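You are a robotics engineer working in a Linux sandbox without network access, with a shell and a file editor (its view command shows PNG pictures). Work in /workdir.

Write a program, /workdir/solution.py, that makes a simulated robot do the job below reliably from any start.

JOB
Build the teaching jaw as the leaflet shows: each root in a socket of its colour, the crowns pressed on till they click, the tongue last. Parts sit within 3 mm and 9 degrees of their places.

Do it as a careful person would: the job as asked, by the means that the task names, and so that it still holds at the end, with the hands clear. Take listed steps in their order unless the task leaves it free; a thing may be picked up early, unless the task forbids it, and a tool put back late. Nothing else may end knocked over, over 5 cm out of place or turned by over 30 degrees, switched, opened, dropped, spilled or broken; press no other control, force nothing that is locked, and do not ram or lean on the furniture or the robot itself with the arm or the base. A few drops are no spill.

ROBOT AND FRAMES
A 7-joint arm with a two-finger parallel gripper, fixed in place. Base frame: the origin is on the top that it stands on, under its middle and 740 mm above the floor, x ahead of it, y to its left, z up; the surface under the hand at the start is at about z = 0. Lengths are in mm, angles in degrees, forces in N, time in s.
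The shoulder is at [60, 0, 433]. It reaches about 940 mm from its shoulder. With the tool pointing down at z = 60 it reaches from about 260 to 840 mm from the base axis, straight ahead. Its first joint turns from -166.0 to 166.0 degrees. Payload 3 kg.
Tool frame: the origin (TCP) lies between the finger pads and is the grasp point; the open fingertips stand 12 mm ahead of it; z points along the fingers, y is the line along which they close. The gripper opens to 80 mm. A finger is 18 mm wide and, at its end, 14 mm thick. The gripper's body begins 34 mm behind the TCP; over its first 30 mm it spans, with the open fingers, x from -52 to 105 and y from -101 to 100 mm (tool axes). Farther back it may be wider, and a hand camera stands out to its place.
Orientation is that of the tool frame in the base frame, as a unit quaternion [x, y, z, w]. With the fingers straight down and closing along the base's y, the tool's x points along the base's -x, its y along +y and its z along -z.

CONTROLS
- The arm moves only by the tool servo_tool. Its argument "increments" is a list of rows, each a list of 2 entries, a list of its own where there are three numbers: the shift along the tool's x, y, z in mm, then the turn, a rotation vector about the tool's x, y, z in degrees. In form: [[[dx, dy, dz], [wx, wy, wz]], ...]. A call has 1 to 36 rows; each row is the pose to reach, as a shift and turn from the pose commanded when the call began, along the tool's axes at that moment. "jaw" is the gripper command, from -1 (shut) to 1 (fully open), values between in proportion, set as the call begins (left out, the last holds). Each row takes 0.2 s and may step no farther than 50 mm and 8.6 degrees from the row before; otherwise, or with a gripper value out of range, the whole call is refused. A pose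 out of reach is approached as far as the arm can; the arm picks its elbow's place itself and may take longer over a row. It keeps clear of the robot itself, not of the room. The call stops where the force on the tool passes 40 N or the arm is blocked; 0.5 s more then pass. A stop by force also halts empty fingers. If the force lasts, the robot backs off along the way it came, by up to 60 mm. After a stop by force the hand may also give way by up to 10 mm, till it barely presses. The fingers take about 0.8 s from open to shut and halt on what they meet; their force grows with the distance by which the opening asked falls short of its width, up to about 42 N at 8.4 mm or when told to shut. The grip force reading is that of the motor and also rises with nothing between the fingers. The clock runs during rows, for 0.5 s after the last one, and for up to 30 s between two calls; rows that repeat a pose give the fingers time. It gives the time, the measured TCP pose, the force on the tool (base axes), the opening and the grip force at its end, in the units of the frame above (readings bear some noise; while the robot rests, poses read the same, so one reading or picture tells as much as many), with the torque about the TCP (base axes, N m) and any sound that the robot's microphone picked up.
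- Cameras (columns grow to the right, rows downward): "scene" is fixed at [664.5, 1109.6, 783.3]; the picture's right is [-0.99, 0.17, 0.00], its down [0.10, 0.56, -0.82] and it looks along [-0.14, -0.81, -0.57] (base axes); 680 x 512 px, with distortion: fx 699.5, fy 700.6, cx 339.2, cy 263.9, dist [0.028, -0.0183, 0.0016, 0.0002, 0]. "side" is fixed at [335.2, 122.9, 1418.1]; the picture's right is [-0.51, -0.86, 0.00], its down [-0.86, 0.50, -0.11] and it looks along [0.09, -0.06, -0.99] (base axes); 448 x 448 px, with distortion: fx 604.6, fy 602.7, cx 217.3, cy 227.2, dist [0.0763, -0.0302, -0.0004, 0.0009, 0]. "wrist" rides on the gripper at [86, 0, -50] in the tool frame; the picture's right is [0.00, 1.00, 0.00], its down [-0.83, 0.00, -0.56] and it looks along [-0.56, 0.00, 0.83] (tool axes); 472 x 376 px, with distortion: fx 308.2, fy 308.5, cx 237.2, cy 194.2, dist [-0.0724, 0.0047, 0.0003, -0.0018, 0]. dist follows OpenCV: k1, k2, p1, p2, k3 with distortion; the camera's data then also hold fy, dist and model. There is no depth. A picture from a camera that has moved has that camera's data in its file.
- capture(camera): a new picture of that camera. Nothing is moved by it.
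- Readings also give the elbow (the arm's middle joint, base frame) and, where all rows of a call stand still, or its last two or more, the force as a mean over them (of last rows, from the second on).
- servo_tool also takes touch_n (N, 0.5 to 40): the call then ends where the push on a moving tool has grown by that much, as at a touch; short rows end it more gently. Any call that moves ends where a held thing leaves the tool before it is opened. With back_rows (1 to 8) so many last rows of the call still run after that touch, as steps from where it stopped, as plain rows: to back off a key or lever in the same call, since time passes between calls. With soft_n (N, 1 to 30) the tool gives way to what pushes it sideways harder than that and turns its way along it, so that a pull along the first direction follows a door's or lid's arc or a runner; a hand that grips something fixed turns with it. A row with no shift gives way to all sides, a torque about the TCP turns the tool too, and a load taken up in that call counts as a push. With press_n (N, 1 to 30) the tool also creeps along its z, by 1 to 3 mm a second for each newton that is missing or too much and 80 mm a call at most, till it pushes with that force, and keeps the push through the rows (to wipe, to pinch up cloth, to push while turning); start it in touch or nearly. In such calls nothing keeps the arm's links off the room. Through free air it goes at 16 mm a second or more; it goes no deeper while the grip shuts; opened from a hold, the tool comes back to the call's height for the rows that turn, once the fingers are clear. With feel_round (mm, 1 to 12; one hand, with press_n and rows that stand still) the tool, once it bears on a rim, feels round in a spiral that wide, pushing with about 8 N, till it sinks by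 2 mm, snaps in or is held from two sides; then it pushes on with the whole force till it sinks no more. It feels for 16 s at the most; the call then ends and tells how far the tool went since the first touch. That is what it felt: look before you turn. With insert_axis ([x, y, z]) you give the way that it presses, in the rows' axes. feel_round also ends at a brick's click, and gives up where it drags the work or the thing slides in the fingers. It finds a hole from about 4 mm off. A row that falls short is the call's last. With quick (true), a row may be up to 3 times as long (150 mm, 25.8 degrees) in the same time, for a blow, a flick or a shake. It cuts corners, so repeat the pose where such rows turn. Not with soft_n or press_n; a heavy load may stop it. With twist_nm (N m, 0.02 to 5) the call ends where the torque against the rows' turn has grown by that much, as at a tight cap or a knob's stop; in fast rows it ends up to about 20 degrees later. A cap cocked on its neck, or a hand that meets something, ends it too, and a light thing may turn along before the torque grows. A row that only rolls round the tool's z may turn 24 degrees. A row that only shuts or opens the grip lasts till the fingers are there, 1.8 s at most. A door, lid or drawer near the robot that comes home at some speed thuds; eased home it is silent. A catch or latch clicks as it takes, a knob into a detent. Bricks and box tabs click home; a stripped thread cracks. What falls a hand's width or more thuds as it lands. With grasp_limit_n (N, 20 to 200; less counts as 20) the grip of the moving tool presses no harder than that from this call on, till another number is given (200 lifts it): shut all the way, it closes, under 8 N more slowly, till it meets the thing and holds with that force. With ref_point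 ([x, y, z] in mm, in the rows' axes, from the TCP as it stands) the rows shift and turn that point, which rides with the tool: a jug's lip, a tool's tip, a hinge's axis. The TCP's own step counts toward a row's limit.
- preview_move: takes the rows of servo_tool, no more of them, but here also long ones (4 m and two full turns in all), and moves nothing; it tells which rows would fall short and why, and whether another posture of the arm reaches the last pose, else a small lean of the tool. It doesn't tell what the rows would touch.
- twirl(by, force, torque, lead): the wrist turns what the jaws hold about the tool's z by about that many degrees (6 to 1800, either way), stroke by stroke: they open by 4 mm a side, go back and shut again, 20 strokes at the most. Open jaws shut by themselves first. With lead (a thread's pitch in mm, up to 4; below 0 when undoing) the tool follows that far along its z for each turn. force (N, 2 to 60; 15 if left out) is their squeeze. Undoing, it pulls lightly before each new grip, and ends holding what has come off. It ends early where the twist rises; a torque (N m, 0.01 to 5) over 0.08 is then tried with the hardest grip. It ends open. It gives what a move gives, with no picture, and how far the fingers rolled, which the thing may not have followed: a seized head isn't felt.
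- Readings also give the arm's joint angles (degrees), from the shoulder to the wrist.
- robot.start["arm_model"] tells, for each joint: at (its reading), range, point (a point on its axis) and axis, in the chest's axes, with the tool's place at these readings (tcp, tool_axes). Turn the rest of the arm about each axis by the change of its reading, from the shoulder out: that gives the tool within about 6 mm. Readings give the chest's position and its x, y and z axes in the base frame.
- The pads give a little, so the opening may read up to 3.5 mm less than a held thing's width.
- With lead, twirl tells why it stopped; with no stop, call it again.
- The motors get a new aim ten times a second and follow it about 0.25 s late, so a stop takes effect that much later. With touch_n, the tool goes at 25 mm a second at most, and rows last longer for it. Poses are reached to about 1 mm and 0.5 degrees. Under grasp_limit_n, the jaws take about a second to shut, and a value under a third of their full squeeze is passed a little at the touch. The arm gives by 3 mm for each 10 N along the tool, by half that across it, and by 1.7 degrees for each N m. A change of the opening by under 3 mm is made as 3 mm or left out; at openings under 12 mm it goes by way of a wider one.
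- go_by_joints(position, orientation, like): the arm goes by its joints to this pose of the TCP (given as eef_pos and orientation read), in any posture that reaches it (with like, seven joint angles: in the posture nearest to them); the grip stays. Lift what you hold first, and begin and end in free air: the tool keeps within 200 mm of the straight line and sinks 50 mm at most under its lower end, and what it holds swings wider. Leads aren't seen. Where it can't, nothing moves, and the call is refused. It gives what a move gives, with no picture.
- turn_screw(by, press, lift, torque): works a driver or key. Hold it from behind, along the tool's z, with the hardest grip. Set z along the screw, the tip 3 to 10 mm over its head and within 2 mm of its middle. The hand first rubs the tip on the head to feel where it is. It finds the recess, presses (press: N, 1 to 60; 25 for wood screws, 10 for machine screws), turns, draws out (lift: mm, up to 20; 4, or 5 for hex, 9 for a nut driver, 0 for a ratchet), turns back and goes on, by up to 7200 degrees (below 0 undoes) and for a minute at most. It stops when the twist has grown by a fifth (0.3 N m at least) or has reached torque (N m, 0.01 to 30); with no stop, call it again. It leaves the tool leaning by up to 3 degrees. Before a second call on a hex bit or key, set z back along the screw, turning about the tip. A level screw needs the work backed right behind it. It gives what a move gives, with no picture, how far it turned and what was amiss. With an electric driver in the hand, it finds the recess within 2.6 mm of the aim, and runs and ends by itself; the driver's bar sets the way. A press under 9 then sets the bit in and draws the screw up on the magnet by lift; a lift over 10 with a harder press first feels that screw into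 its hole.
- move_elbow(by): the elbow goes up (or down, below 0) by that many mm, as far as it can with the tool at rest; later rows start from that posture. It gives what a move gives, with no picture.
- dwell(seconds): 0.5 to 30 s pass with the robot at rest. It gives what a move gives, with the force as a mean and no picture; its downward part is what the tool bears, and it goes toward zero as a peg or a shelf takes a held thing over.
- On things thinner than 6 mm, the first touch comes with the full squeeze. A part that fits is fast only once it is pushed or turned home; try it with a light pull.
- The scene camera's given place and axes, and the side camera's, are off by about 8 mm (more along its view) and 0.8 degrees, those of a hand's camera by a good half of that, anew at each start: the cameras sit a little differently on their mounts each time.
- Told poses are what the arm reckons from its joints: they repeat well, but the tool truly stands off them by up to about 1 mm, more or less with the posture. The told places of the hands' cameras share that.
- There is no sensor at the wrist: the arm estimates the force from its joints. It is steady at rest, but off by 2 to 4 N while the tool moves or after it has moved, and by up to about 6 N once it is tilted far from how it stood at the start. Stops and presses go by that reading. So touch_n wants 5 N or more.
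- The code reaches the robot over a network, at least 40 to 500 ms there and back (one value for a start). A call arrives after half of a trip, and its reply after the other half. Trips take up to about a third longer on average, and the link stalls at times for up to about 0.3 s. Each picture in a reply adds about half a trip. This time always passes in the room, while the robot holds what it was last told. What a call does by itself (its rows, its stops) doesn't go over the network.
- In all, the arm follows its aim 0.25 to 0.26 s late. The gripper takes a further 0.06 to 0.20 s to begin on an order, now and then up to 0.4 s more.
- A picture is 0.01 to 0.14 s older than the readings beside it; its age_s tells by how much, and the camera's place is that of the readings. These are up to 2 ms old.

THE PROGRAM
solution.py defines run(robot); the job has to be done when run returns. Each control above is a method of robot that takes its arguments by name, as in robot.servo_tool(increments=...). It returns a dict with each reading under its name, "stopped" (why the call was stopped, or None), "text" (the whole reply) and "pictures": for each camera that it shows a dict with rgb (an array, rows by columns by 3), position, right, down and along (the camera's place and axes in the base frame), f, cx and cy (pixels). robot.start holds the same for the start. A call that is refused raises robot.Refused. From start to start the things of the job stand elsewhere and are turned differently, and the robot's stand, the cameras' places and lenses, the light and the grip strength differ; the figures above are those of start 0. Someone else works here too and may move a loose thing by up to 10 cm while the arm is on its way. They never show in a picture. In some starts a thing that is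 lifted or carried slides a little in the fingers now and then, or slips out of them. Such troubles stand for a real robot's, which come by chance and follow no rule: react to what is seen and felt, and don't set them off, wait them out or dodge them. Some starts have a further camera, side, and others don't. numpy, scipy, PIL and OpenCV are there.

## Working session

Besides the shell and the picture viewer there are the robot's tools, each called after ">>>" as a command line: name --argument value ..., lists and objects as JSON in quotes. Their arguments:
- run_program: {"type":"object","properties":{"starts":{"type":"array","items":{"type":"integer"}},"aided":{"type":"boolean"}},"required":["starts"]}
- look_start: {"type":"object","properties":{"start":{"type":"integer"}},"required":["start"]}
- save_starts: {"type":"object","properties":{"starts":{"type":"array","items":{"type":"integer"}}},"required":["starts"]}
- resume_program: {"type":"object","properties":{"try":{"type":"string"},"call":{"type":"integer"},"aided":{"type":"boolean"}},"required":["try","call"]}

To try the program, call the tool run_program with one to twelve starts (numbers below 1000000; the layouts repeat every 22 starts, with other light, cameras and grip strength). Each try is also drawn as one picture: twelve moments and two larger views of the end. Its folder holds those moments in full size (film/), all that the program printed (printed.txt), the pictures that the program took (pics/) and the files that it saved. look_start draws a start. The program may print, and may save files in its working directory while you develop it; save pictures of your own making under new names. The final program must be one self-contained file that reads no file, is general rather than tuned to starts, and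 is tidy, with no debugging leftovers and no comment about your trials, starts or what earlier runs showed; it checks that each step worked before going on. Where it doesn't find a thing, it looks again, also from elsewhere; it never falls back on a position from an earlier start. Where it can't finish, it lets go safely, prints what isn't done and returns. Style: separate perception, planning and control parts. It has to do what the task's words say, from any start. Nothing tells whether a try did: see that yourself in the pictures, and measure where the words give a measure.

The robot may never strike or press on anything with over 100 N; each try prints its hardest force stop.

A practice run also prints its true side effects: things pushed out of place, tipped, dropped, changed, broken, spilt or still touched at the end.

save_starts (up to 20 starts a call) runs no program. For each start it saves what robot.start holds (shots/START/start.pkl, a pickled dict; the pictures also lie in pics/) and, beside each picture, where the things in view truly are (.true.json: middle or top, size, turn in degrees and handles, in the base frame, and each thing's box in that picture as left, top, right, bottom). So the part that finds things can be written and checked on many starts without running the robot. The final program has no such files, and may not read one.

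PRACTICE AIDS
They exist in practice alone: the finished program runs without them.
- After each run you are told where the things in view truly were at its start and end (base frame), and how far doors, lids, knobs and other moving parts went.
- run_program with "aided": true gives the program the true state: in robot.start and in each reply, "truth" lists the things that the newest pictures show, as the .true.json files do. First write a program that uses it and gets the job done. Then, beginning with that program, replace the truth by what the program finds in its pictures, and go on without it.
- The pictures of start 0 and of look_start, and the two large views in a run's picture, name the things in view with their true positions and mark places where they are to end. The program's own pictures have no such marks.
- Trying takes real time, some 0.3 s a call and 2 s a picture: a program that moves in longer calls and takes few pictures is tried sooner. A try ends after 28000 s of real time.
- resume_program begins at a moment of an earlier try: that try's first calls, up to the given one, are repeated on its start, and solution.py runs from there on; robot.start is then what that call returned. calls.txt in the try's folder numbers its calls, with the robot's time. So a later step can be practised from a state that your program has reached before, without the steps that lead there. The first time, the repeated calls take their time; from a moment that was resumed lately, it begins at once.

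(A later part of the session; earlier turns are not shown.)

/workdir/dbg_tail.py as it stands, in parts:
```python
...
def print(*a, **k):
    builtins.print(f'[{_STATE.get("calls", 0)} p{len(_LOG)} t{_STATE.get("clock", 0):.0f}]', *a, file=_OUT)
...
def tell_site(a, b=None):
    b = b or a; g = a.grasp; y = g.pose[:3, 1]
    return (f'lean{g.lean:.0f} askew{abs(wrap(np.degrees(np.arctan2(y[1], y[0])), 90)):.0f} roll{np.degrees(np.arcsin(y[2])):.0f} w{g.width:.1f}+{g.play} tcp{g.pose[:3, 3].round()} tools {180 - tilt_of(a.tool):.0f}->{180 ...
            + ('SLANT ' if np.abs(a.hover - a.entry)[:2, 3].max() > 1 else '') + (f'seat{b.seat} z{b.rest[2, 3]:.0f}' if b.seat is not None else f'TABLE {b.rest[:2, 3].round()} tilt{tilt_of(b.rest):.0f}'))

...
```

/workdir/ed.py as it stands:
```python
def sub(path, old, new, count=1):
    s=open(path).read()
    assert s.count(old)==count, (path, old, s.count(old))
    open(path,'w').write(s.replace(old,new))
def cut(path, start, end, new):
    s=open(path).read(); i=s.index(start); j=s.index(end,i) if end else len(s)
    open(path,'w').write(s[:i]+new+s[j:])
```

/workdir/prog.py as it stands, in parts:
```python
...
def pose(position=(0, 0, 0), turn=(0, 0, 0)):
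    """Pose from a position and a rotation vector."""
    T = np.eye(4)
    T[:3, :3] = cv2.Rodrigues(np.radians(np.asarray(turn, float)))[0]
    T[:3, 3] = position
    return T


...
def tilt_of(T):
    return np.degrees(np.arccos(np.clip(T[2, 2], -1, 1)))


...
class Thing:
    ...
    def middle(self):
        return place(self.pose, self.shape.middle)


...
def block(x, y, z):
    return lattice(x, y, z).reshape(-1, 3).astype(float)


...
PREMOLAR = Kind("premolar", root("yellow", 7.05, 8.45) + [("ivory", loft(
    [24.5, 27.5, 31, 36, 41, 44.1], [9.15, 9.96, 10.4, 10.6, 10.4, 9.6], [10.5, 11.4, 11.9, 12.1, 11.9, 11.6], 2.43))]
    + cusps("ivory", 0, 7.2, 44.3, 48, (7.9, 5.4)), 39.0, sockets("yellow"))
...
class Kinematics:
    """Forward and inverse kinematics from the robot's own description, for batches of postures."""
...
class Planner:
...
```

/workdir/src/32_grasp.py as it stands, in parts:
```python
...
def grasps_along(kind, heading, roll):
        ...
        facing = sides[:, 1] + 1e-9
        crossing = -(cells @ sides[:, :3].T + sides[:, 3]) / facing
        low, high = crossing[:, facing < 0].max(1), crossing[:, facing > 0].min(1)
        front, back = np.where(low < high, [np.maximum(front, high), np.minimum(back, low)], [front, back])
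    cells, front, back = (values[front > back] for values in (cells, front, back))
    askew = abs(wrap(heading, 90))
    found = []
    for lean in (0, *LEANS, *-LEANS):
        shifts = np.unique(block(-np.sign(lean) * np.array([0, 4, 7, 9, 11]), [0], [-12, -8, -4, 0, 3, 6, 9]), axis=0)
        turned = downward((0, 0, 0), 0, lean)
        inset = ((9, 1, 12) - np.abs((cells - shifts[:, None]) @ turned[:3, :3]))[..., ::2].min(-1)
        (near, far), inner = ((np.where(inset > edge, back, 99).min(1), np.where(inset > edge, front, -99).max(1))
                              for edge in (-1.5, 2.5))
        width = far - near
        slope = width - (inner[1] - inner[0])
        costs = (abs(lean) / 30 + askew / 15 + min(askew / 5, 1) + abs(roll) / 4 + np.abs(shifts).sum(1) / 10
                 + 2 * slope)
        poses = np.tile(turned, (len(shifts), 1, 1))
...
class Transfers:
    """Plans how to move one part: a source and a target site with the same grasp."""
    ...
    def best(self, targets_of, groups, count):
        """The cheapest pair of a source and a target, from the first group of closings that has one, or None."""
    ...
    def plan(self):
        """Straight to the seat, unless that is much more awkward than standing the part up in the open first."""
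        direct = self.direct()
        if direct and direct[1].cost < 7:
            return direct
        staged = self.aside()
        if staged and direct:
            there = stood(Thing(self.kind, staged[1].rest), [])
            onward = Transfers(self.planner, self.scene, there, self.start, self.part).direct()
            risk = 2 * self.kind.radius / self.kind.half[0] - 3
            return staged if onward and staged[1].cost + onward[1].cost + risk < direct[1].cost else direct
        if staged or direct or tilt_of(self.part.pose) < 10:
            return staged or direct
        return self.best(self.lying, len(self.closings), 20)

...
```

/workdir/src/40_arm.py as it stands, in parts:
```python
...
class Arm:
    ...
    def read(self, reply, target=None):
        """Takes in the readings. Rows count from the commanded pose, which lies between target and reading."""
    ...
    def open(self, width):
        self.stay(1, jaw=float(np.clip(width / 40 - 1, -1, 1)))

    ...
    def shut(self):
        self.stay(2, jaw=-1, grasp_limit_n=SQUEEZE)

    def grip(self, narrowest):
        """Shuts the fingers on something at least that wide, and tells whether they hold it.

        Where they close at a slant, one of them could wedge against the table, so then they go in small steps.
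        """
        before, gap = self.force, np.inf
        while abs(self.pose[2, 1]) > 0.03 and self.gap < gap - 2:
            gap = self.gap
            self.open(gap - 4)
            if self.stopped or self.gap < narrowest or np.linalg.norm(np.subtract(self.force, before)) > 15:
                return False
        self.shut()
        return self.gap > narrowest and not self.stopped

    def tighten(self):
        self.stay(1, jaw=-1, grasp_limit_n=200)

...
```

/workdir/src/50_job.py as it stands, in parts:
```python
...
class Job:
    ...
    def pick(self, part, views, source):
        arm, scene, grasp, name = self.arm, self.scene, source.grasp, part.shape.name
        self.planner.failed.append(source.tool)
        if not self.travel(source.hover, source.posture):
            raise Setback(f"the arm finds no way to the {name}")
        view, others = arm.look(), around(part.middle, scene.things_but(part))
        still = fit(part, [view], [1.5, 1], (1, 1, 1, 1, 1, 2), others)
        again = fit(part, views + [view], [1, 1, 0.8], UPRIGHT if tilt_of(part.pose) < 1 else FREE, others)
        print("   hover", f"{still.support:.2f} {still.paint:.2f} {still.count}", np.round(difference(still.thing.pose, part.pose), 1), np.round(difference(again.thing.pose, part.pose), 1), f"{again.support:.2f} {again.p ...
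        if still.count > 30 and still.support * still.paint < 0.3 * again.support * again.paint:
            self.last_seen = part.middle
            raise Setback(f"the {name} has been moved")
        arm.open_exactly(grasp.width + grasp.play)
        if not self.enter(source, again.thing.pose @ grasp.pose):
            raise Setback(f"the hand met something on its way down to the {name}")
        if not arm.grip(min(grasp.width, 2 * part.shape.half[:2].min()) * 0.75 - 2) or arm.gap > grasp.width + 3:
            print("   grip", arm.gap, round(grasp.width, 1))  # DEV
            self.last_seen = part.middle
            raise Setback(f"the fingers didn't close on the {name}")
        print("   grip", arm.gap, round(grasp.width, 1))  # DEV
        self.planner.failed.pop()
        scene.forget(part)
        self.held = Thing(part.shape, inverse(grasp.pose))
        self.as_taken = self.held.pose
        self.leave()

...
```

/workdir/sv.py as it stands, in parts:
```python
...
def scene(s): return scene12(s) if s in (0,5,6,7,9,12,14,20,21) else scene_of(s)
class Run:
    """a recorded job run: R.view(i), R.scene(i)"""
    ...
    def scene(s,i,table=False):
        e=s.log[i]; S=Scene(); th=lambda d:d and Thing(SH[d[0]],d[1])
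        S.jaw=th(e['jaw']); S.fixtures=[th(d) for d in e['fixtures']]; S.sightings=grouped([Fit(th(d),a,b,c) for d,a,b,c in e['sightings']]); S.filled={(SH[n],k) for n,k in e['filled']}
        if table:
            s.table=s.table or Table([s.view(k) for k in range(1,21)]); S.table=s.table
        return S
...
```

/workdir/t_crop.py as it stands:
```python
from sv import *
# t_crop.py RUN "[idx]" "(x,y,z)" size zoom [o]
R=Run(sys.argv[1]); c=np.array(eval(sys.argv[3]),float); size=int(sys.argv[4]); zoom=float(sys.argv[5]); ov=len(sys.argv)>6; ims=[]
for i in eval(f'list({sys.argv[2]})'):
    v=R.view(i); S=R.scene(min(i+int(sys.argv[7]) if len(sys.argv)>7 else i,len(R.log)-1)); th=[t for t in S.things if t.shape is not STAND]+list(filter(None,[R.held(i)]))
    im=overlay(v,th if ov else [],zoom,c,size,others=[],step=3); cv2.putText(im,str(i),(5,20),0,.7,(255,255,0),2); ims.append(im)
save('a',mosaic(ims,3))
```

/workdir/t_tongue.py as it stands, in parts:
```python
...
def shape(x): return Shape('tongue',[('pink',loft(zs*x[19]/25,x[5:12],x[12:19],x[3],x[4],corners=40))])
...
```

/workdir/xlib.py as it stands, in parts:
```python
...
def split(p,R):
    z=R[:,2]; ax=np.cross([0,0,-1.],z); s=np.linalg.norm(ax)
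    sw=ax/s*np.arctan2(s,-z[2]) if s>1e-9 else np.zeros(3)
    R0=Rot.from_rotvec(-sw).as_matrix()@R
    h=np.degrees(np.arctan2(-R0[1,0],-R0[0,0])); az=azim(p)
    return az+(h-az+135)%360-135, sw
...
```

```bash
cd /workdir; sed -n '295,305p' runs/019_start51/calls2.txt | cut -c1-260; echo; sed -n '264,276p' runs/019_start31/calls2.txt | cut -c1-220; echo; grep -h "left" runs/01[4-9]_start*/calls2.txt | cut -c1-250 | head -40; grep -l "left" runs/019*/calls2.txt; ls runs/019_start51; grep -n "^30[01] " runs/019_start51/calls.txt | cut -c1-600
```

```text
414 servo_tool [[-14.8, -55.7, 68.9], [0.0, 0.1, -0.0]] {'touch_n': 12} -> t1175.6 [878.4, 46.4, 43.0] F[-1.3, 0.7, -0.7] gap0.0 gf26.2 - None q[24.9, 87.8, -35.7, 51.1, -4.8, 28.1, -178.0]
415 servo_tool [[-1.6, -6.4, 7.7], [-0.0, 0.1, -0.0]] {'touch_n': 12} -> t1178.7 [881.0, 50.1, 39.4] F[-1.7, 0.0, 9.4] gap0.0 gf26.3 - None q[24.3, 89.3, -35.7, 48.5, -5.0, 28.7, -177.5]
416 servo_tool [[0, 0, 0], [0, 0, 0]] {'press_n': 8, 'insert_axis': [-0.17369383638968966, -0.623428698851154, 0.7623431698710161]} -> t1180.2 [880.8, 49.2, 39.3] F[-1.5, 0.1, 8.7] gap0.0 gf26.4 - None q[24.2, 89.2, -35.6, 48.7, -5.0, 28.5, -177.6]
417 servo_tool [[4.1, -54.6, -43.6], [0.0, 0.0, 0.0]] {'press_n': 8, 'insert_axis': [-0.17256124365583658, -0.6211805139271871, 0.7644327218958559]} -> t1184.2 [844.8, 107.5, 30.8] F[-0.4, -7.3, 7.2] gap0.0 gf26.3 - None q[32.7, 83.9, -34.9, 61.4, -6.4, 25.5, 
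418 servo_tool [[0.4, 1.3, -1.7], [0.0, 0.0, 0.0]] {} -> t1185.7 [844.6, 107.7, 31.2] F[-0.1, -7.1, 4.6] gap0.0 gf26.6 - None q[33.0, 83.9, -35.2, 61.5, -6.5, 25.6, -172.3]
419 servo_tool [[5.1, 18.1, -23.4], [0.0, 0.0, 0.0]] {} -> t1187.5 [842.7, 108.1, 57.1] F[-2.5, -0.9, -2.6] gap0.0 gf26.8 - None q[35.1, 79.8, -36.1, 66.8, -7.8, 25.0, -171.8]
420 servo_tool [[12.1, 40.7, -47.8], [1.1, -0.1, 0.1]] {} -> t1189.5 [845.2, 108.0, 121.9] F[-0.6, -2.6, -2.9] gap0.0 gf26.6 - None q[35.8, 70.1, -34.8, 73.9, -9.6, 26.1, -175.2]
421 servo_tool [[0, 0, 0], [0, 0, 0]] {'jaw': 0.0} -> t1191.3 [845.0, 108.2, 121.5] F[-0.4, -3.7, -2.8] gap40.0 gf0.1 - None q[36.5, 70.6, -35.8, 74.1, -7.2, 25.7, -176.5]
422 go_by_joints [814.8 159.5 146.2] {} -> t1193.2 [814.5, 158.5, 146.2] F[-0.7, -1.0, -2.4] gap40.0 gf0.1 - None q[42.6, 64.1, -35.5, 81.6, -12.4, 27.2, -170.5]
423 go_by_joints [864.4  60.2 210.2] {} -> t1196.0 [864.1, 60.3, 209.9] F[-2.2, -0.3, -2.6] gap40.0 gf0.2 - None q[12.9, 61.5, -9.6, 58.1, -11.5, 54.1, -105.0]
425 go_by_joints [796.3  55.  389.8] {} -> t1198.8 [796.1, 54.5, 389.5] F[-3.6, -0.9, -3.7] gap40.0 gf0.0 - None q[3.2, 37.9, 1.7, 69.4, -1.4, 72.8, -85.1]

373 servo_tool [[0.3, -0.1, -0.1], [-0.0, -0.1, -0.1]] {} -> t731.1 [497.8, 357.1, 126.8] F[-0.7, -0.1, 2.4] gap36.7 gf0.1 - None q[39.2, 33.7, 0.0, 122.0, 0.1, 24.4, 49.3]
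374 servo_tool [[0.1, -0.0, 87.9], [-0.0, -0.0, -0.0]] {'touch_n': 12} -> t735.5 [497.6, 357.2, 38.7] F[0.3, 0.3, 3.1] gap36.7 gf0.0 - None q[39.2, 46.8, 0.0, 116.4, 0.3, 17.0, 49.2]
375 servo_tool [[0, 0, 0], [0, 0, 0]] {'jaw': -1, 'grasp_limit_n': 36} -> t736.9 [497.6, 357.2, 38.7] F[0.3, 0.4, 3.3] gap26.8 gf26.4 - None q[39.3, 46.8, 0.0, 116.4, 0.3, 17.0, 49.2]
376 servo_tool [[0.0, -0.0, -30.3], [0.0, 0.0, 0.0]] {} -> t738.4 [497.5, 357.2, 69.0] F[1.2, 0.3, 1.9] gap26.8 gf26.1 - None q[39.3, 42.2, -0.1, 118.7, 0.3, 19.2, 49.1]
377 servo_tool [[0.2, -0.1, -57.9], [-0.0, -0.1, -0.1]] {} -> t740.0 [497.2, 356.9, 127.5] F[0.4, 0.4, 0.5] gap26.8 gf26.3 - None q[39.4, 33.5, -0.1, 122.2, 0.3, 24.4, 49.1]
378 go_by_joints [455.4 -33.9 127. ] {} -> t742.9 [455.7, -34.3, 127.2] F[0.5, 0.9, 1.6] gap26.8 gf25.8 - None q[-5.2, 18.9, 0.0, 154.1, -1.3, 7.1, -39.1]
380 servo_tool [[0.8, -0.4, -1.2], [0.2, -0.3, 0.3]] {} -> t744.0 [455.3, -34.9, 128.0] F[1.6, 0.7, 1.0] gap26.8 gf25.9 - None q[-6.0, 18.7, 0.6, 154.4, -1.0, 6.5, -39.6]
381 servo_tool [[0.4, 0.3, 69.9], [-0.0, 0.1, 0.0]] {'touch_n': 12} -> t747.6 [455.0, -34.6, 58.4] F[0.6, 0.9, 2.8] gap26.8 gf26.0 - None q[-5.2, 33.2, -0.1, 149.4, -1.5, -2.9, -39.0]
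382 servo_tool [[0, 0, 0], [0, 0, 0]] {'jaw': -0.1050000000000001} -> t748.8 [455.0, -34.6, 58.4] F[0.7, 1.2, 3.0] gap35.9 gf0.0 - None q[-5.2, 33.2, -0.1, 149.4, -1.5, -2.9, -39.0]
383 servo_tool [[-0.1, -0.1, -29.9], [0.0, 0.0, 0.0]] {} -> t750.0 [454.8, -34.4, 87.7] F[0.2, 1.4, 2.2] gap35.9 gf0.1 - None q[-5.5, 27.2, 0.1, 151.8, -1.7, 0.7, -39.0]
384 servo_tool [[-0.2, -0.5, -40.3], [0.0, 0.1, 0.1]] {} -> t751.4 [455.1, -35.1, 128.5] F[0.7, -0.4, 1.5] gap35.9 gf0.0 - None q[-6.2, 18.6, 0.7, 154.4, -1.7, 6.6, -39.1]
386 go_by_joints [591.6 431.4 116.9] {} -> t754.7 [591.6, 431.9, 117.0] F[-0.5, 0.7, 2.5] gap35.9 gf0.0 - None q[37.8, 49.7, 1.5, 92.0, -1.9, 38.3, 9.9]
388 go_by_joints [639.7 437.4 109.9] {} -> t759.4 [640.0, 437.8, 109.7] F[0.3, 0.7, 1.0] gap35.9 gf0.0 - None q[32.2, 67.6, 4.8, 56.7, 4.8, 69.0, -147.6]

253 servo_tool [[-0.4, 0.0, -57.9], [-0.0, 0.0, -0.1]] {} -> t527.9 [475.3, 340.7, 125.7] F[1.2, 0.3, -2.4] gap9.8 gf0.1 stopped in row 5: the held thing left the tool; the commanded pose is now the measured one thud q[37.1, 31.1, 1.9, 127.8, -2.7, 2
239 servo_tool [[5.2, -0.0, -29.8], [0.0, 0.0, 0.0]] {} -> t571.5 [821.4, 208.1, 68.3] F[0.1, -0.3, -0.6] gap0.0 gf23.0 stopped in row 4: the held thing left the tool; the commanded pose is now the measured one None q[14.3, 72.2, 1.8, 59.6, -4.4, 38.
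1251 servo_tool [[-19.7, -0.2, -54.3], [0.2, -0.2, 0.1]] {} -> t2827.6 [819.4, 279.9, 105.5] F[0.7, 0.1, -0.2] gap0.0 gf22.6 stopped in row 5: the held thing left the tool; the commanded pose is now the measured one None q[22.6, 67.4, -3.1, 66.8, -2.
1418 servo_tool [[0.4, 0.1, -29.8], [0.0, 0.0, 0.0]] {} -> t3171.1 [501.3, 43.9, 75.6] F[-0.6, 1.3, -1.3] gap15.9 gf0.2 stopped in row 3: the held thing left the tool; the commanded pose is now the measured one None q[4.8, 32.0, 0.9, 142.5, 2.1, 5.6,
341 go_by_joints [399.7 296.2 177.4] {} -> t701.8 [399.4, 295.0, 178.1] F[0.7, 2.0, -1.0] gap0.0 gf0.1 the held thing left the tool; the commanded pose is now the measured one thud q[41.3, 14.0, -0.3, 146.6, 0.3, 19.3, 63.0]
230 go_by_joints [431.   85.2 130. ] {} -> t460.6 [405.7, 115.8, 153.7] F[0.4, 0.0, 1.2] gap0.0 gf24.8 the held thing left the tool; the commanded pose is now the measured one thud q[16.9, 13.9, -0.1, 148.7, 12.4, 36.8, -168.5]
257 go_by_joints [428.6  92.6 158. ] {} -> t521.5 [394.6, 168.5, 113.8] F[-1.2, 1.2, 0.2] gap0.0 gf24.1 the held thing left the tool; the commanded pose is now the measured one None q[37.1, 21.7, -6.4, 147.2, -40.1, 29.2, -195.6]
660 servo_tool [[0.1, -0.0, -29.9], [0.0, 0.0, 0.0]] {} -> t1301.5 [326.6, -225.9, 45.3] F[1.3, -1.8, 1.1] gap35.0 gf0.1 stopped in row 3: the held thing left the tool; the commanded pose is now t None q[-40.4, 34.9, 0.1, 155.2, 0.0, -10.0, -10.4]
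261 go_by_joints [449.5  72.7 127. ] {} -> t498.7 [471.9, 206.6, 126.8] F[-1.3, 1.8, 0.0] gap0.0 gf23.2 the held thing left the tool; the commanded pose is now the measured one None q[25.5, 24.0, 0.9, 142.6, -1.1, 13.4, -160.5]
143 servo_tool [[-0.2, 0.1, 87.9], [-0.1, 0.0, 0.1]] {'touch_n': 12} -> t274.6 [299.9, 274.8, 93.8] F[0.1, 0.4, 1.5] gap0.0 gf22.2 stopped in row 8: the held thing left the tool; the commanded pose is now t None q[48.8, 24.3, -0.4, 157.4, -2.6, -2.0,
69 servo_tool [[-19.8, -0.1, -54.4], [-0.1, 0.0, -0.1]] {} -> t141.8 [141.2, 272.9, 127.8] F[0.3, -0.2, -0.3] gap0.0 gf25.8 stopped in row 4: the held thing left the tool; the commanded pose is now t None q[84.0, 12.1, -8.6, 161.9, -9.7, 25.3, -188.4
471 go_by_joints [431.  217.8 175.9] {} -> t905.0 [426.8, 336.0, 146.7] F[-1.5, 0.0, -1.2] gap0.0 gf29.9 the held thing left the tool; the commanded pose is now the measured one thud q[42.6, 23.9, -0.1, 136.7, 1.0, 19.2, -11.1]
207 go_by_joints [340.9  29.8 129. ] {} -> t412.5 [328.4, -314.0, 127.9] F[0.0, -0.4, 3.1] gap0.0 gf26.4 the held thing left the tool; the commanded pose is now the measured one thud q[-36.0, 21.8, -10.2, 155.8, 4.5, -6.4, 21.6]
139 servo_tool [[-0.0, 0.2, -58.2], [-0.1, -0.0, -0.1]] {} -> t364.9 [224.9, -300.4, 106.2] F[0.9, -0.7, -3.3] gap0.0 gf0.1 stopped in row 3: the held thing left the tool; the commanded pose is now t None q[-62.9, 20.5, 0.5, 161.9, -3.3, -2.4, 0.9]
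270 servo_tool [[0.0, -0.3, -58.1], [-0.0, -0.1, -0.0]] {} -> t706.3 [706.0, 350.8, 125.9] F[-1.9, -0.6, -2.2] gap0.0 gf26.4 stopped in row 5: the held thing left the tool; the commanded pose is now t thud q[28.3, 57.0, 0.2, 76.2, 0.0, 46.4, -15.5]
648 go_by_joints [450.  475.  105.5] {} -> t1625.8 [453.4, 477.5, 105.7] F[0.1, 0.8, -2.6] gap0.3 gf0.0 the held thing left the tool; the commanded pose is now the measured one None q[41.4, 42.2, 8.3, 120.3, -0.1, -0.6, -17.5]
524 go_by_joints [444.  -74.5 154. ] {} -> t1049.1 [443.8, -75.0, 154.0] F[-0.5, 2.0, -0.5] gap0.0 gf25.5 the held thing left the tool; the commanded pose is now the measured one thud q[-12.4, 12.8, 1.0, 156.5, -2.2, 10.7, -134.4]
470 servo_tool [[-10.2, -0.4, -57.0], [-0.1, -0.0, -0.0]] {} -> t933.6 [633.3, 32.5, 132.1] F[-1.6, 0.3, -0.3] gap0.0 gf23.6 stopped in row 5: the held thing left the tool; the commanded pose is now t None q[3.0, 33.1, 0.1, 126.8, -1.0, 10.1, 1.3]
598 go_by_joints [476.  61. 129.] {} -> t1219.9 [370.2, 238.3, 129.1] F[-2.6, 1.3, -0.6] gap0.0 gf24.2 the held thing left the tool; the commanded pose is now the measured one thud q[42.6, 18.2, -3.0, 155.2, 9.2, 6.5, 83.7]
621 servo_tool [[38.3, 0.1, 79.1], [0.1, -0.1, 0.0]] {'touch_n': 12} -> t1373.7 [225.4, -300.4, 75.1] F[0.5, 0.4, 1.4] gap33.0 gf0.2 stopped in row 8: the held thing left the tool; the commanded pose is now t None q[-61.8, 28.4, -1.2, 144.9, 22.5, 31
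301 servo_tool [[0, 0, 0], [0, 0, 0]] {'jaw': -0.405} -> t781.4 [857.3, 70.3, 41.2] F[-2.5, -1.6, -2.5] gap23.8 gf0.1 stopped in row 1: the held thing left the tool; the commanded pose is now t None q[19.4, 80.6, -21.4, 54.1, 3.2, 34.5, -186.7]
runs/019_start45/calls2.txt
runs/019_start46/calls2.txt
runs/019_start47/calls2.txt
runs/019_start48/calls2.txt
runs/019_start49/calls2.txt
runs/019_start51/calls2.txt
calls.txt
calls2.txt
film
film.png
log.pkl
out.txt
pics
printed.txt
solution.py
300:300 779.8 s servo_tool
301:301 781.4 s servo_tool
```

```bash
cd /workdir; grep -E "^(29[5-9]|30[0-5]) " runs/019_start51/calls2.txt | cut -c1-200; echo; grep -E "^(26[6-9]|27[0-6]) " runs/019_start31/calls2.txt | cut -c1-170; grep -n "left the tool" runs/019_start48/calls2.txt | cut -c1-100;  grep -E "^(61[7-9]|62[0-3]) " runs/019_start48/calls2.txt runs/019_start49/calls2.txt | cut -c1-200; python t_crop.py 019_start51 "[87,88,89,90,95,96]" "(857,68,24)" 200 2
```

```text
295 go_by_joints [856.7  70.2 129.4] {} -> t770.2 [856.9, 70.7, 129.3] F[-1.7, -0.9, -2.8] gap31.8 gf0.1 - None q[21.8, 67.1, -21.9, 66.5, 2.4, 35.7, -188.8]
297 servo_tool [[0, 0, 0], [0, 0, 0]] {'jaw': -0.2089350333462041} -> t772.2 [856.8, 70.4, 129.5] F[-1.4, -0.6, -2.3] gap31.8 gf0.0 - None q[21.8, 67.0, -21.9, 66.7, 2.4, 35.5, -188.8]
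298 servo_tool [[-0.0, 0.2, 0.1], [-0.0, 0.1, -0.1]] {} -> t773.4 [856.8, 70.4, 129.5] F[-1.4, -0.6, -2.3] gap31.8 gf0.0 - None q[21.8, 67.0, -21.9, 66.7, 2.4, 35.5, -188.8]
299 servo_tool [[-14.3, -30.0, 81.5], [-0.0, 0.1, -0.0]] {'touch_n': 12} -> t778.1 [857.0, 70.2, 41.5] F[-1.7, -0.5, -1.9] gap31.8 gf0.1 - None q[19.4, 80.5, -21.4, 54.3, 3.2, 34.4, -186.7]
300 servo_tool [[0, 0, 0], [0, 0, 0]] {'jaw': -0.30499999999999994} -> t779.8 [857.1, 70.1, 41.5] F[-1.6, -0.7, -2.0] gap27.8 gf0.0 - None q[19.4, 80.5, -21.4, 54.3, 3.2, 34.4, -186.7]
301 servo_tool [[0, 0, 0], [0, 0, 0]] {'jaw': -0.405} -> t781.4 [857.3, 70.3, 41.2] F[-2.5, -1.6, -2.5] gap23.8 gf0.1 stopped in row 1: the held thing left the tool; the commanded pose is now t None q
302 servo_tool [[0, 0, 0], [0, 0, 0]] {'jaw': -0.18000000000000005} -> t782.9 [857.3, 70.3, 41.1] F[-2.5, -1.6, -2.6] gap32.8 gf0.1 - None q[19.4, 80.6, -21.4, 54.2, 3.2, 34.4, -186.7]
303 servo_tool [[4.9, 10.3, -28.0], [0.0, 0.0, 0.0]] {} -> t784.7 [857.2, 70.3, 70.9] F[-1.9, -0.3, -2.8] gap32.8 gf0.3 - None q[20.2, 75.3, -21.2, 59.7, 2.6, 34.1, -187.3]
304 servo_tool [[9.1, 19.8, -53.9], [-0.0, 0.0, -0.1]] {} -> t786.7 [857.0, 70.7, 129.5] F[-1.8, -1.1, -2.1] gap32.8 gf0.0 - None q[21.2, 66.7, -21.0, 66.7, 1.1, 35.4, -188.2]
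305 go_by_joints [792.2 182.8 240. ] {} -> t789.6 [792.0, 182.0, 239.3] F[-2.9, -1.4, -3.2] gap32.8 gf0.0 - None q[35.4, 47.0, -23.5, 85.5, -4.4, 39.5, -178.5]

267 servo_tool [[0, 0, 0], [0, 0, 0]] {'jaw': 0.045657218424787205} -> t540.2 [862.9, 46.6, 127.0] F[-0.4, 0.7, 0.2] gap41.8 gf0.1 - None q[20.5, 68.3, -23.1, 65.4, 5.0, 
268 servo_tool [[0, 0, 0], [0, 0, 0]] {'jaw': -0.15434278157521286} -> t541.2 [862.8, 46.6, 126.9] F[-0.5, 0.7, 0.1] gap33.9 gf0.0 - None q[20.5, 68.3, -23.1, 65.4, 5.0, 
269 servo_tool [[0.2, 0.1, 0.2], [0.5, 0.6, -1.7]] {} -> t542.0 [863.9, 46.4, 126.6] F[-1.7, 0.6, 1.2] gap33.9 gf0.0 - None q[19.8, 68.2, -22.2, 65.0, 4.8, 35.1, -194.0]
270 servo_tool [[-14.4, -30.1, 81.4], [-0.1, 0.1, -0.1]] {'touch_n': 12} -> t546.3 [863.4, 46.3, 38.6] F[-0.9, 0.5, 0.1] gap33.9 gf0.1 - None q[16.5, 81.5, -20.2, 52.7, 3
271 servo_tool [[0, 0, 0], [0, 0, 0]] {'jaw': -0.25250000000000006} -> t547.3 [863.3, 46.3, 38.5] F[-0.8, 0.5, 0.2] gap29.9 gf0.0 - None q[16.5, 81.5, -20.2, 52.7, 3.4, 3
272 servo_tool [[0, 0, 0], [0, 0, 0]] {'jaw': -0.35250000000000004} -> t548.6 [863.3, 46.4, 39.0] F[-0.7, 0.1, 1.2] gap25.7 gf24.6 - None q[16.5, 81.3, -20.2, 52.9, 3.4, 
273 servo_tool [[0, 0, 0], [0, 0, 0]] {'jaw': -0.4575} -> t549.4 [863.4, 46.5, 39.1] F[-0.6, 0.4, 1.6] gap25.7 gf24.2 - None q[16.5, 81.4, -20.2, 52.8, 3.4, 33.3, -191.2]
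274 servo_tool [[0, 0, 0], [0, 0, 0]] {'jaw': -1, 'grasp_limit_n': 36} -> t550.4 [863.4, 46.5, 39.1] F[-0.6, 0.5, 1.7] gap25.7 gf24.5 - None q[16.5, 81.4, -20.2, 52.8, 3.
275 servo_tool [[4.9, 10.1, -27.5], [0.0, 0.0, 0.0]] {} -> t551.6 [863.4, 46.9, 68.1] F[-0.6, 0.8, 0.8] gap23.3 gf25.7 - None q[17.3, 76.2, -20.0, 58.3, 2.8, 33.1, -191.8
276 servo_tool [[9.5, 19.9, -54.0], [-0.2, -0.1, -0.0]] {} -> t553.2 [862.6, 46.5, 126.2] F[-1.2, 0.4, -0.5] gap23.3 gf26.2 - None q[19.8, 67.9, -22.0, 65.8, 4.1, 34.3, -
338:470 servo_tool [[-10.2, -0.4, -57.0], [-0.1, -0.0, -0.0]] {} -> t933.6 [633.3, 32.5, 132.1] F[-1
428:598 go_by_joints [476.  61. 129.] {} -> t1219.9 [370.2, 238.3, 129.1] F[-2.6, 1.3, -0.6] gap0.0 
runs/019_start48/calls2.txt:617 go_by_joints [257.3 199.9 108.7] {} -> t1257.6 [257.5, 199.5, 108.4] F[-2.1, 0.4, 0.3] gap20.1 gf0.0 - None q[18.1, 26.2, 7.8, 149.4, 44.7, 52.4, 8.8]
runs/019_start48/calls2.txt:619 servo_tool [[0, 0, 0], [0, 0, 0]] {'jaw': -0.3287386070481364} -> t1259.0 [257.4, 199.6, 108.9] F[-2.1, 0.7, 0.5] gap27.0 gf0.2 - None q[18.1, 26.1, 7.8, 149.4, 44.6, 5
runs/019_start48/calls2.txt:620 servo_tool [[0.3, 0.3, 0.3], [0.1, -0.1, -0.0]] {} -> t1259.8 [257.2, 200.6, 108.8] F[-1.6, 0.4, 0.3] gap27.0 gf0.1 - None q[18.3, 26.1, 7.8, 149.3, 44.3, 52.5, 9.0]
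runs/019_start48/calls2.txt:621 servo_tool [[-69.8, 1.8, 55.1], [-0.0, -0.0, 0.1]] {'touch_n': 12} -> t1264.3 [257.0, 200.0, 19.8] F[-3.0, 0.7, 1.0] gap27.0 gf0.1 - None q[17.7, 44.0, 8.5, 140.5, 46.8
runs/019_start48/calls2.txt:622 servo_tool [[0, 0, 0], [0, 0, 0]] {'jaw': -1, 'grasp_limit_n': 36} -> t1265.7 [257.1, 200.1, 19.8] F[-2.9, 1.1, 0.7] gap17.2 gf32.8 - None q[18.0, 43.9, 8.4, 140.4, 46.
runs/019_start48/calls2.txt:623 servo_tool [[23.6, -0.8, -18.7], [0.0, 0.0, 0.0]] {} -> t1267.2 [256.5, 200.2, 50.0] F[-2.1, -0.1, 0.4] gap17.2 gf32.2 - None q[18.0, 38.0, 8.4, 143.8, 45.8, 46.9, 5.5]
runs/019_start49/calls2.txt:617 servo_tool [[-24.3, 0.1, -52.6], [-0.1, 0.2, -0.0]] {} -> t1367.8 [199.1, -132.3, 106.4] F[0.5, 0.7, -1.1] gap48.1 gf36.0 - None q[-51.5, 13.5, 6.0, 172.1, 3.7, 19.4, -
runs/019_start49/calls2.txt:618 go_by_joints [ 225. -300.  106.] {} -> t1369.7 [224.5, -300.7, 106.3] F[0.5, 2.7, -1.4] gap48.1 gf35.8 - None q[-61.1, 22.3, -2.4, 147.4, 21.5, 35.0, -173.7]
runs/019_start49/calls2.txt:620 servo_tool [[-1.7, -0.4, -4.8], [-0.1, -0.7, -0.1]] {} -> t1371.5 [225.6, -300.1, 111.0] F[0.4, 1.2, -2.6] gap48.1 gf35.3 - None q[-60.6, 21.5, -2.7, 147.5, 20.6, 36.0,
runs/019_start49/calls2.txt:621 servo_tool [[38.3, 0.1, 79.1], [0.1, -0.1, 0.0]] {'touch_n': 12} -> t1373.7 [225.4, -300.4, 75.1] F[0.5, 0.4, 1.4] gap33.0 gf0.2 stopped in row 8: the held thing left t
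runs/019_start49/calls2.txt:622 servo_tool [[22.9, -0.0, 46.6], [0.2, -0.1, -0.1]] {'touch_n': 12} -> t1376.6 [225.5, -301.0, 37.8] F[0.1, 1.0, 3.0] gap0.0 gf27.7 stopped in row 10: the force on the t
runs/019_start49/calls2.txt:623 servo_tool [[0, 0, 0], [0, 0, 0]] {} -> t1377.9 [225.5, -301.0, 37.8] F[-0.2, 1.0, 2.4] gap0.0 gf28.1 - None q[-63.2, 35.5, 0.5, 141.9, 23.8, 27.8, -176.4]
```

View /workdir/v/a.png

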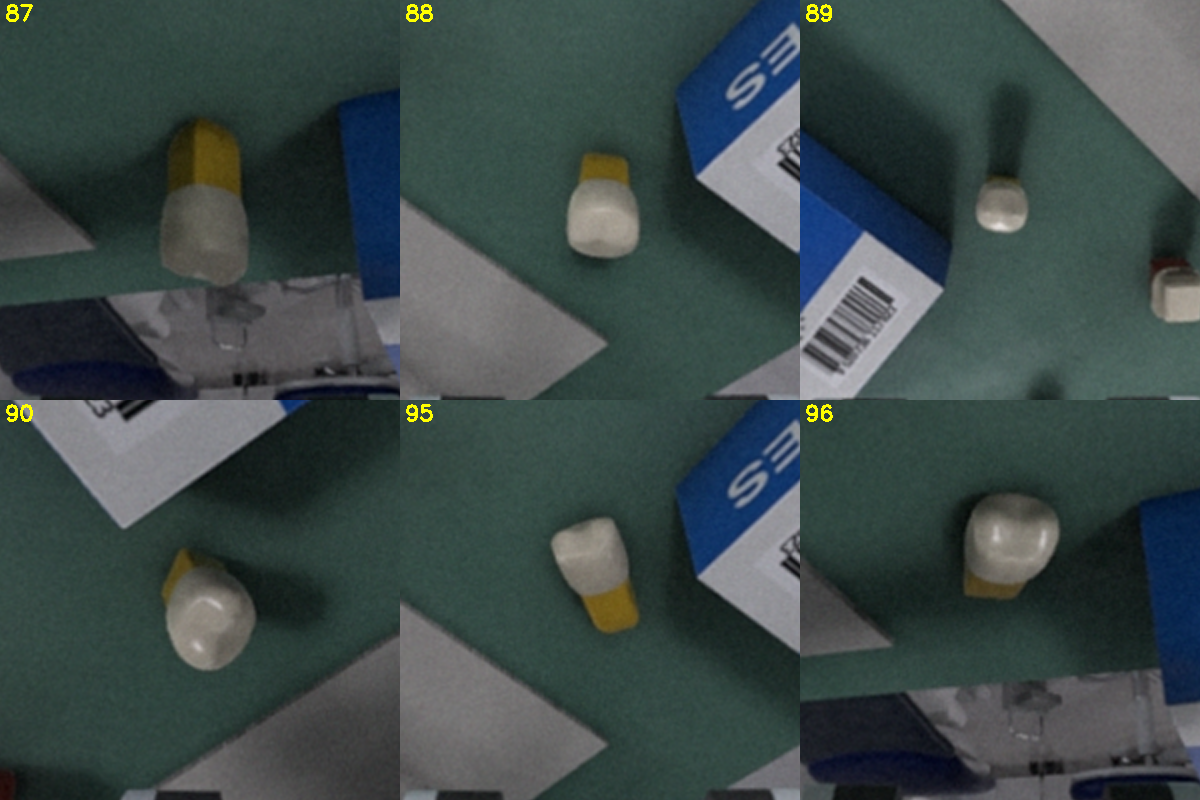

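```bash
cd /workdir; grep -n "def dropping\|def upended\|top_up" src/*.py; for r in runs/019_start*; do grep -c "jaw': -0" $r/calls2.txt; done | tr '\n' ' '
```

```text
src/23_parts.py:97:                top_up = found.thing if tilt_of(found.thing.pose) < 100 else upended(found.thing)[0]
src/23_parts.py:98:                points = place(top_up.pose, np.vstack(list(stuffing(top_up.shape).values())))
src/23_parts.py:219:def upended(thing):
src/32_grasp.py:240:    def dropping(self, grasp):
48 44 60 41 44 49 66 46 48 42 50 27 
```

```bash
cd /workdir; grep -n -B4 -A2 "passed its limit" runs/018_start42/calls2.txt | cut -c1-230 | head -30; grep -n -B3 -A1 "passed its limit" runs/019_start42/calls2.txt | cut -c1-230 | head -20; grep -B3 -A2 "SETBACK" runs/019_start42/out.txt | cut -c1-200 | head -30; grep -B3 -A1 "SETBACK" runs/018_start42/out.txt | cut -c1-200 | head -30
```

```text
354-490 go_by_joints [280.2 -45.7 113.6] {} -> t946.5 [280.2, -45.8, 113.3] F[-0.9, -0.5, -0.5] gap20.1 gf0.1 - None q[-11.6, 11.9, -1.3, 170.6, -13.7, 16.9, 1.2]
355-492 go_by_joints [256.6 -66.  118.8] {} -> t975.5 [257.0, -65.8, 118.9] F[-0.1, 0.6, -2.2] gap20.1 gf0.1 - None q[-82.0, 18.8, 43.8, 168.6, 9.3, 27.9, -180.3]
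356-494 servo_tool [[0, 0, 0], [0, 0, 0]] {'jaw': -0.26433066598721555} -> t976.6 [256.9, -65.5, 118.8] F[0.3, 0.9, -2.3] gap28.9 gf0.0 - None q[-82.2, 18.8, 44.1, 168.8, 9.5, 27.5, -180.6]
357-495 servo_tool [[-1.8, -0.1, 0.7], [0.2, -1.2, 0.1]] {} -> t977.4 [255.4, -64.4, 119.0] F[-0.5, 0.1, -1.6] gap28.9 gf0.1 - None q[-82.1, 19.0, 43.8, 168.4, 9.3, 28.8, -180.3]
358:496 servo_tool [[48.6, 19.8, 73.8], [0.0, -0.1, -0.0]] {'touch_n': 12} -> t982.0 [255.2, -64.6, 30.8] F[0.7, -0.4, -1.7] gap28.9 gf0.0 stopped in row 20: the force on the tool passed its limit at 40 N (the read None q[-65.3, 4
359-497 servo_tool [[1.3, 0.0, 1.9], [0.0, -0.1, -0.0]] {'touch_n': 12} -> t983.0 [255.1, -64.7, 30.4] F[-0.3, 0.0, 4.9] gap29.2 gf0.2 - None q[-65.5, 40.6, 22.0, 160.0, -2.7, 14.8, -176.1]
360:498 servo_tool [[0, 0, 0], [0, 0, 0]] {'jaw': -1, 'grasp_limit_n': 36} -> t984.0 [255.4, -67.0, 32.7] F[-1.4, -3.8, 8.9] gap9.9 gf0.0 stopped in row 1: the force on the tool passed its limit at 101 N (the read None q[-65.9, 40
361-499 servo_tool [[0, 0, 0], [0, 0, 0]] {'jaw': -0.5} -> t985.4 [255.4, -67.1, 32.8] F[-0.6, -3.3, 1.2] gap20.1 gf0.1 - None q[-66.0, 40.0, 22.3, 159.9, -2.7, 15.7, -176.2]
362-500 servo_tool [[-13.9, -5.7, -20.9], [0.0, 0.0, 0.0]] {} -> t986.6 [254.3, -66.7, 58.0] F[-0.2, 1.0, -1.9] gap20.1 gf0.0 - None q[-69.8, 34.4, 26.5, 162.8, -1.8, 18.8, -176.1]
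517-693 servo_tool [[0.1, 0.1, -5.5], [-0.0, -0.1, 0.2]] {} -> t1282.0 [435.1, 136.7, 108.7] F[-0.6, 1.4, -2.3] gap48.3 gf38.0 - None q[21.0, 22.9, -0.6, 152.7, 1.2, 4.3, -117.8]
518-694 servo_tool [[0.0, -0.1, 58.0], [0.0, -0.1, 0.0]] {'touch_n': 12} -> t1285.2 [435.3, 137.0, 50.6] F[0.3, 0.3, -1.5] gap48.3 gf38.0 - None q[19.7, 34.8, 0.3, 147.9, 0.1, -2.4, -117.2]
519-695 servo_tool [[0.1, 0.1, 5.5], [0.1, 0.1, -0.0]] {'touch_n': 12} -> t1287.0 [435.2, 136.8, 46.0] F[-0.8, 1.3, 0.3] gap48.3 gf37.6 - None q[19.5, 35.7, 0.4, 147.6, 0.0, -3.1, -117.2]
520:696 servo_tool [[0, 0, 0], [0, 0, 0]] {'press_n': 22, 'insert_axis': [0.0044558090584777416, 0.00039215921664195676, 0.9999899959383508]} -> t1288.2 [435.3, 137.0, 45.8] F[-1.6, -0.4, 0.6] gap48.3 gf38.1 stopped in row 4: the 
521-697 servo_tool [[0, 0, 0], [0, 0, 0]] {} -> t1289.2 [435.6, 136.8, 45.8] F[-1.3, -0.7, 1.6] gap48.3 gf37.7 - None q[20.0, 35.8, 0.0, 147.6, -0.1, -3.5, -116.8]
[461 p129 t880] implant [410.3 391.   19.3] yaw 73 tilt 0 lean0 askew0 roll0 w12.5+9 tcp[ 0. -0. 41.] tools 0->0 cost1.7 seat0 z18
[464 p130 t892]    hover 0.55 0.96 77 [0.4 0.5] [0.2 0.1] 0.42 0.81
[468 p130 t900]    grip 12.2 12.5
[472 p130 t906] SETBACK the implant slipped out of the fingers
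[482 p134 t922]    unmoved jaw 0.34 n303 [1.2 0.2]
--
[491 p137 t946] implant [252.1 -52.7   9.6] yaw 22 tilt 69 lean36 askew0 roll20 w23.9+5.5 tcp[ 6. 11. 39.] tools 34->36 cost15.5 TABLE [ 325. -225.] tilt0
[493 p138 t976]    hover 0.17 0.86 33 [0.3 0.6] [2.7 1.2] 0.27 0.85
[498 p138 t984]    grip 9.9 23.9
[498 p138 t984] SETBACK the fingers didn't close on the implant
[510 p142 t996]    unmoved jaw 0.29 n230 [1.  0.5]
--
[564 p168 t1075] survey [] ['leaflet', 'tray', 'tray', 'glove box', 'jar'] 0.40
[564 p168 t1075]    about [252. -53.  10.] 4 [1, 1, 1]
[570 p171 t1112]    unmoved tray 0.61 n252 [1.6 0. ]
[570 p171 t1112] SETBACK there is no way to take the implant
[577 p174 t1155]    unmoved jaw 0.34 n151 [1.4 0.6]
--
[613 p182 t1219]    short 1.0 [-0.5  0.5] [-4.4, -1.3, 0.8] False 
[617 p183 t1223]    seating molar stump 0 0.70 0.80 n66 proud 1.2 [0.5 0.  0.1]
[624 p186 t1231]    unmoved tray 0.61 n248 [1.4 0.1]
[624 p186 t1231] SETBACK there is no way to take the implant
[633 p190 t1277]    unmoved jaw 0.38 n325 [1. 0.]
--
[650 p197 t1315] implant [403.2  19.8  14.6] yaw -94 tilt 101 lean90 askew0 roll-20 w24.8+5.5 tcp[11. -1. 28.] tools 11->0 cost14.7 TABLE [ 356. -200.] tilt90
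[652 p198 t1347]    hover 0.18 0.88 38 [1.5 0.4] [1.5 3.6] 0.18 0.74
[656 p198 t1355]    grip 0.0 24.8
[656 p198 t1355] SETBACK the fingers didn't close on the implant
[669 p202 t1371]    unmoved jaw 0.41 n553 [1.9 0.8]
--
```

```bash
cd /workdir; export OMP_NUM_THREADS=1; cat > t_ed.py <<'E'
from ed import *
cut('src/40_arm.py', '    def grip(self, narrowest):', '    def tighten(self):', '''    def grip(self, width, narrowest):
        """Shuts the fingers on something of about that width, and tells whether they hold it.

        Where they close at a slant, one of them could wedge against something, so then they go in steps: first
        nearly up to the part, and then so far that they keep hold of it if it turns between them.
        """
        before, opening = self.force, width + 9.5
        while abs(self.pose[2, 1]) > 0.03 and self.gap < opening + 1.5:
            opening -= 8
            self.open(opening)
            if self.struck or self.gap < narrowest or np.linalg.norm(np.subtract(self.force, before)) > 15:
                return False
        self.shut()
        if self.stopped and not self.struck:
            self.shut()
        return narrowest < self.gap < width + 3 and not self.stopped

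''')
sub('src/50_job.py', "if not arm.grip(min(grasp.width, 2 * part.shape.half[:2].min()) * 0.75 - 2) or arm.gap > grasp.width + 3:",
  "if not arm.grip(grasp.width, min(grasp.width, 2 * part.shape.half[:2].min()) * 0.75 - 2):")
sub('src/32_grasp.py', '''        shifts = np.unique(block(-np.sign(lean) * np.array([0, 4, 7, 9, 11]), [0], [-12, -8, -4, 0, 3, 6, 9]), axis=0)
''', '''        heights = [-20, -17, -14, -11, -8, -4, 0] if abs(lean) > 110 else [-12, -8, -4, 0, 3, 6, 9]
        shifts = np.unique(block(-np.sign(lean) * np.array([0, 4, 7, 9, 11]), [0], heights), axis=0)
''')
sub('src/32_grasp.py', '''        """Straight to the seat, unless that is much more awkward than standing the part up in the open first."""
''', '''        """Straight to the seat, unless that is much more awkward than standing the part up in the open first.

        A part that is upside down is first laid on its side.
        """
        if tilt_of(self.part.pose) > 135:
            return self.best(self.lying, len(self.closings), 60)
''')
E
python t_ed.py; ./build.sh; python t_tmp.py
cat > t_tmp2.py <<'E'
from sv import *
exec(open('dbg_tail.py').read().split('def tell_site')[1].join(['def tell_site','']))
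R=Run('019_start51'); P=Planner(Kinematics(R.L['start']))
for i in (98,105):
    S=R.scene(i,True); part=min([p for p in S.parts if p.shape is PREMOLAR],key=lambda p:-p.middle[0])
    for leeway in (4,8,14):
        t=time.time(); plan=Transfers(P,S,part,np.array(R.log[i]['joints']),None,leeway).plan()
        print(i,part.middle,f'tilt {tilt_of(part.pose):.0f} leeway {leeway} {time.time()-t:.1f}s', plan and tell_site(*plan)); sys.stdout.flush()
E
timeout 400 python t_tmp2.py
```

```text
tilt 150 5.8s lean135 askew30 roll0 w24.2+9 tcp[-6.  4. -2.] tools 22->45 cost13.9 TABLE [409. 430.] tilt90
tilt 90 8.5s lean65 askew30 roll0 w24.2+9 tcp[-6.  4. 14.] tools 25->50 cost9.7 TABLE [350. 425.] tilt15
tilt 0 2.0s lean0 askew0 roll0 w23.6+9 tcp[ 0.  0. 14.] tools 0->0 cost1.3 seat0 z45
tilt 150 1.8s lean105 askew0 roll0 w23.6+9 tcp[-7. -0.  2.] tools 45->15 cost7.4 TABLE [380. 459.] tilt90
tilt 90 9.8s lean65 askew0 roll0 w23.6+9 tcp[-7.  0. 14.] tools 25->50 cost7.2 TABLE [325. 450.] tilt15
tilt 0 1.9s lean0 askew0 roll0 w23.6+9 tcp[ 0. -0. 14.] tools 0->0 cost1.2 seat0 z45
tilt 180 107.0s None
tilt 180 109.8s None
98 [857.13  67.04   8.6 ] tilt 82 leeway 4 56.9s None
98 [857.13  67.04   8.6 ] tilt 82 leeway 8 55.2s None
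98 [857.13  67.04   8.6 ] tilt 82 leeway 14 13.5s lean65 askew15 roll-10 w25.8+5.5 tcp[11. -2. 42.] tools 18->65 cost16.1 TABLE [425. 375.] tilt0
105 [867.11  57.75  10.61] tilt 81 leeway 4 52.1s None
105 [867.11  57.75  10.61] tilt 81 leeway 8 62.2s None
105 [867.11  57.75  10.61] tilt 81 leeway 14 19.6s lean62 askew15 roll-20 w25.0+5.5 tcp[ 0.  9. 41.] tools 21->62 cost17.8 TABLE [425. 375.] tilt0
```

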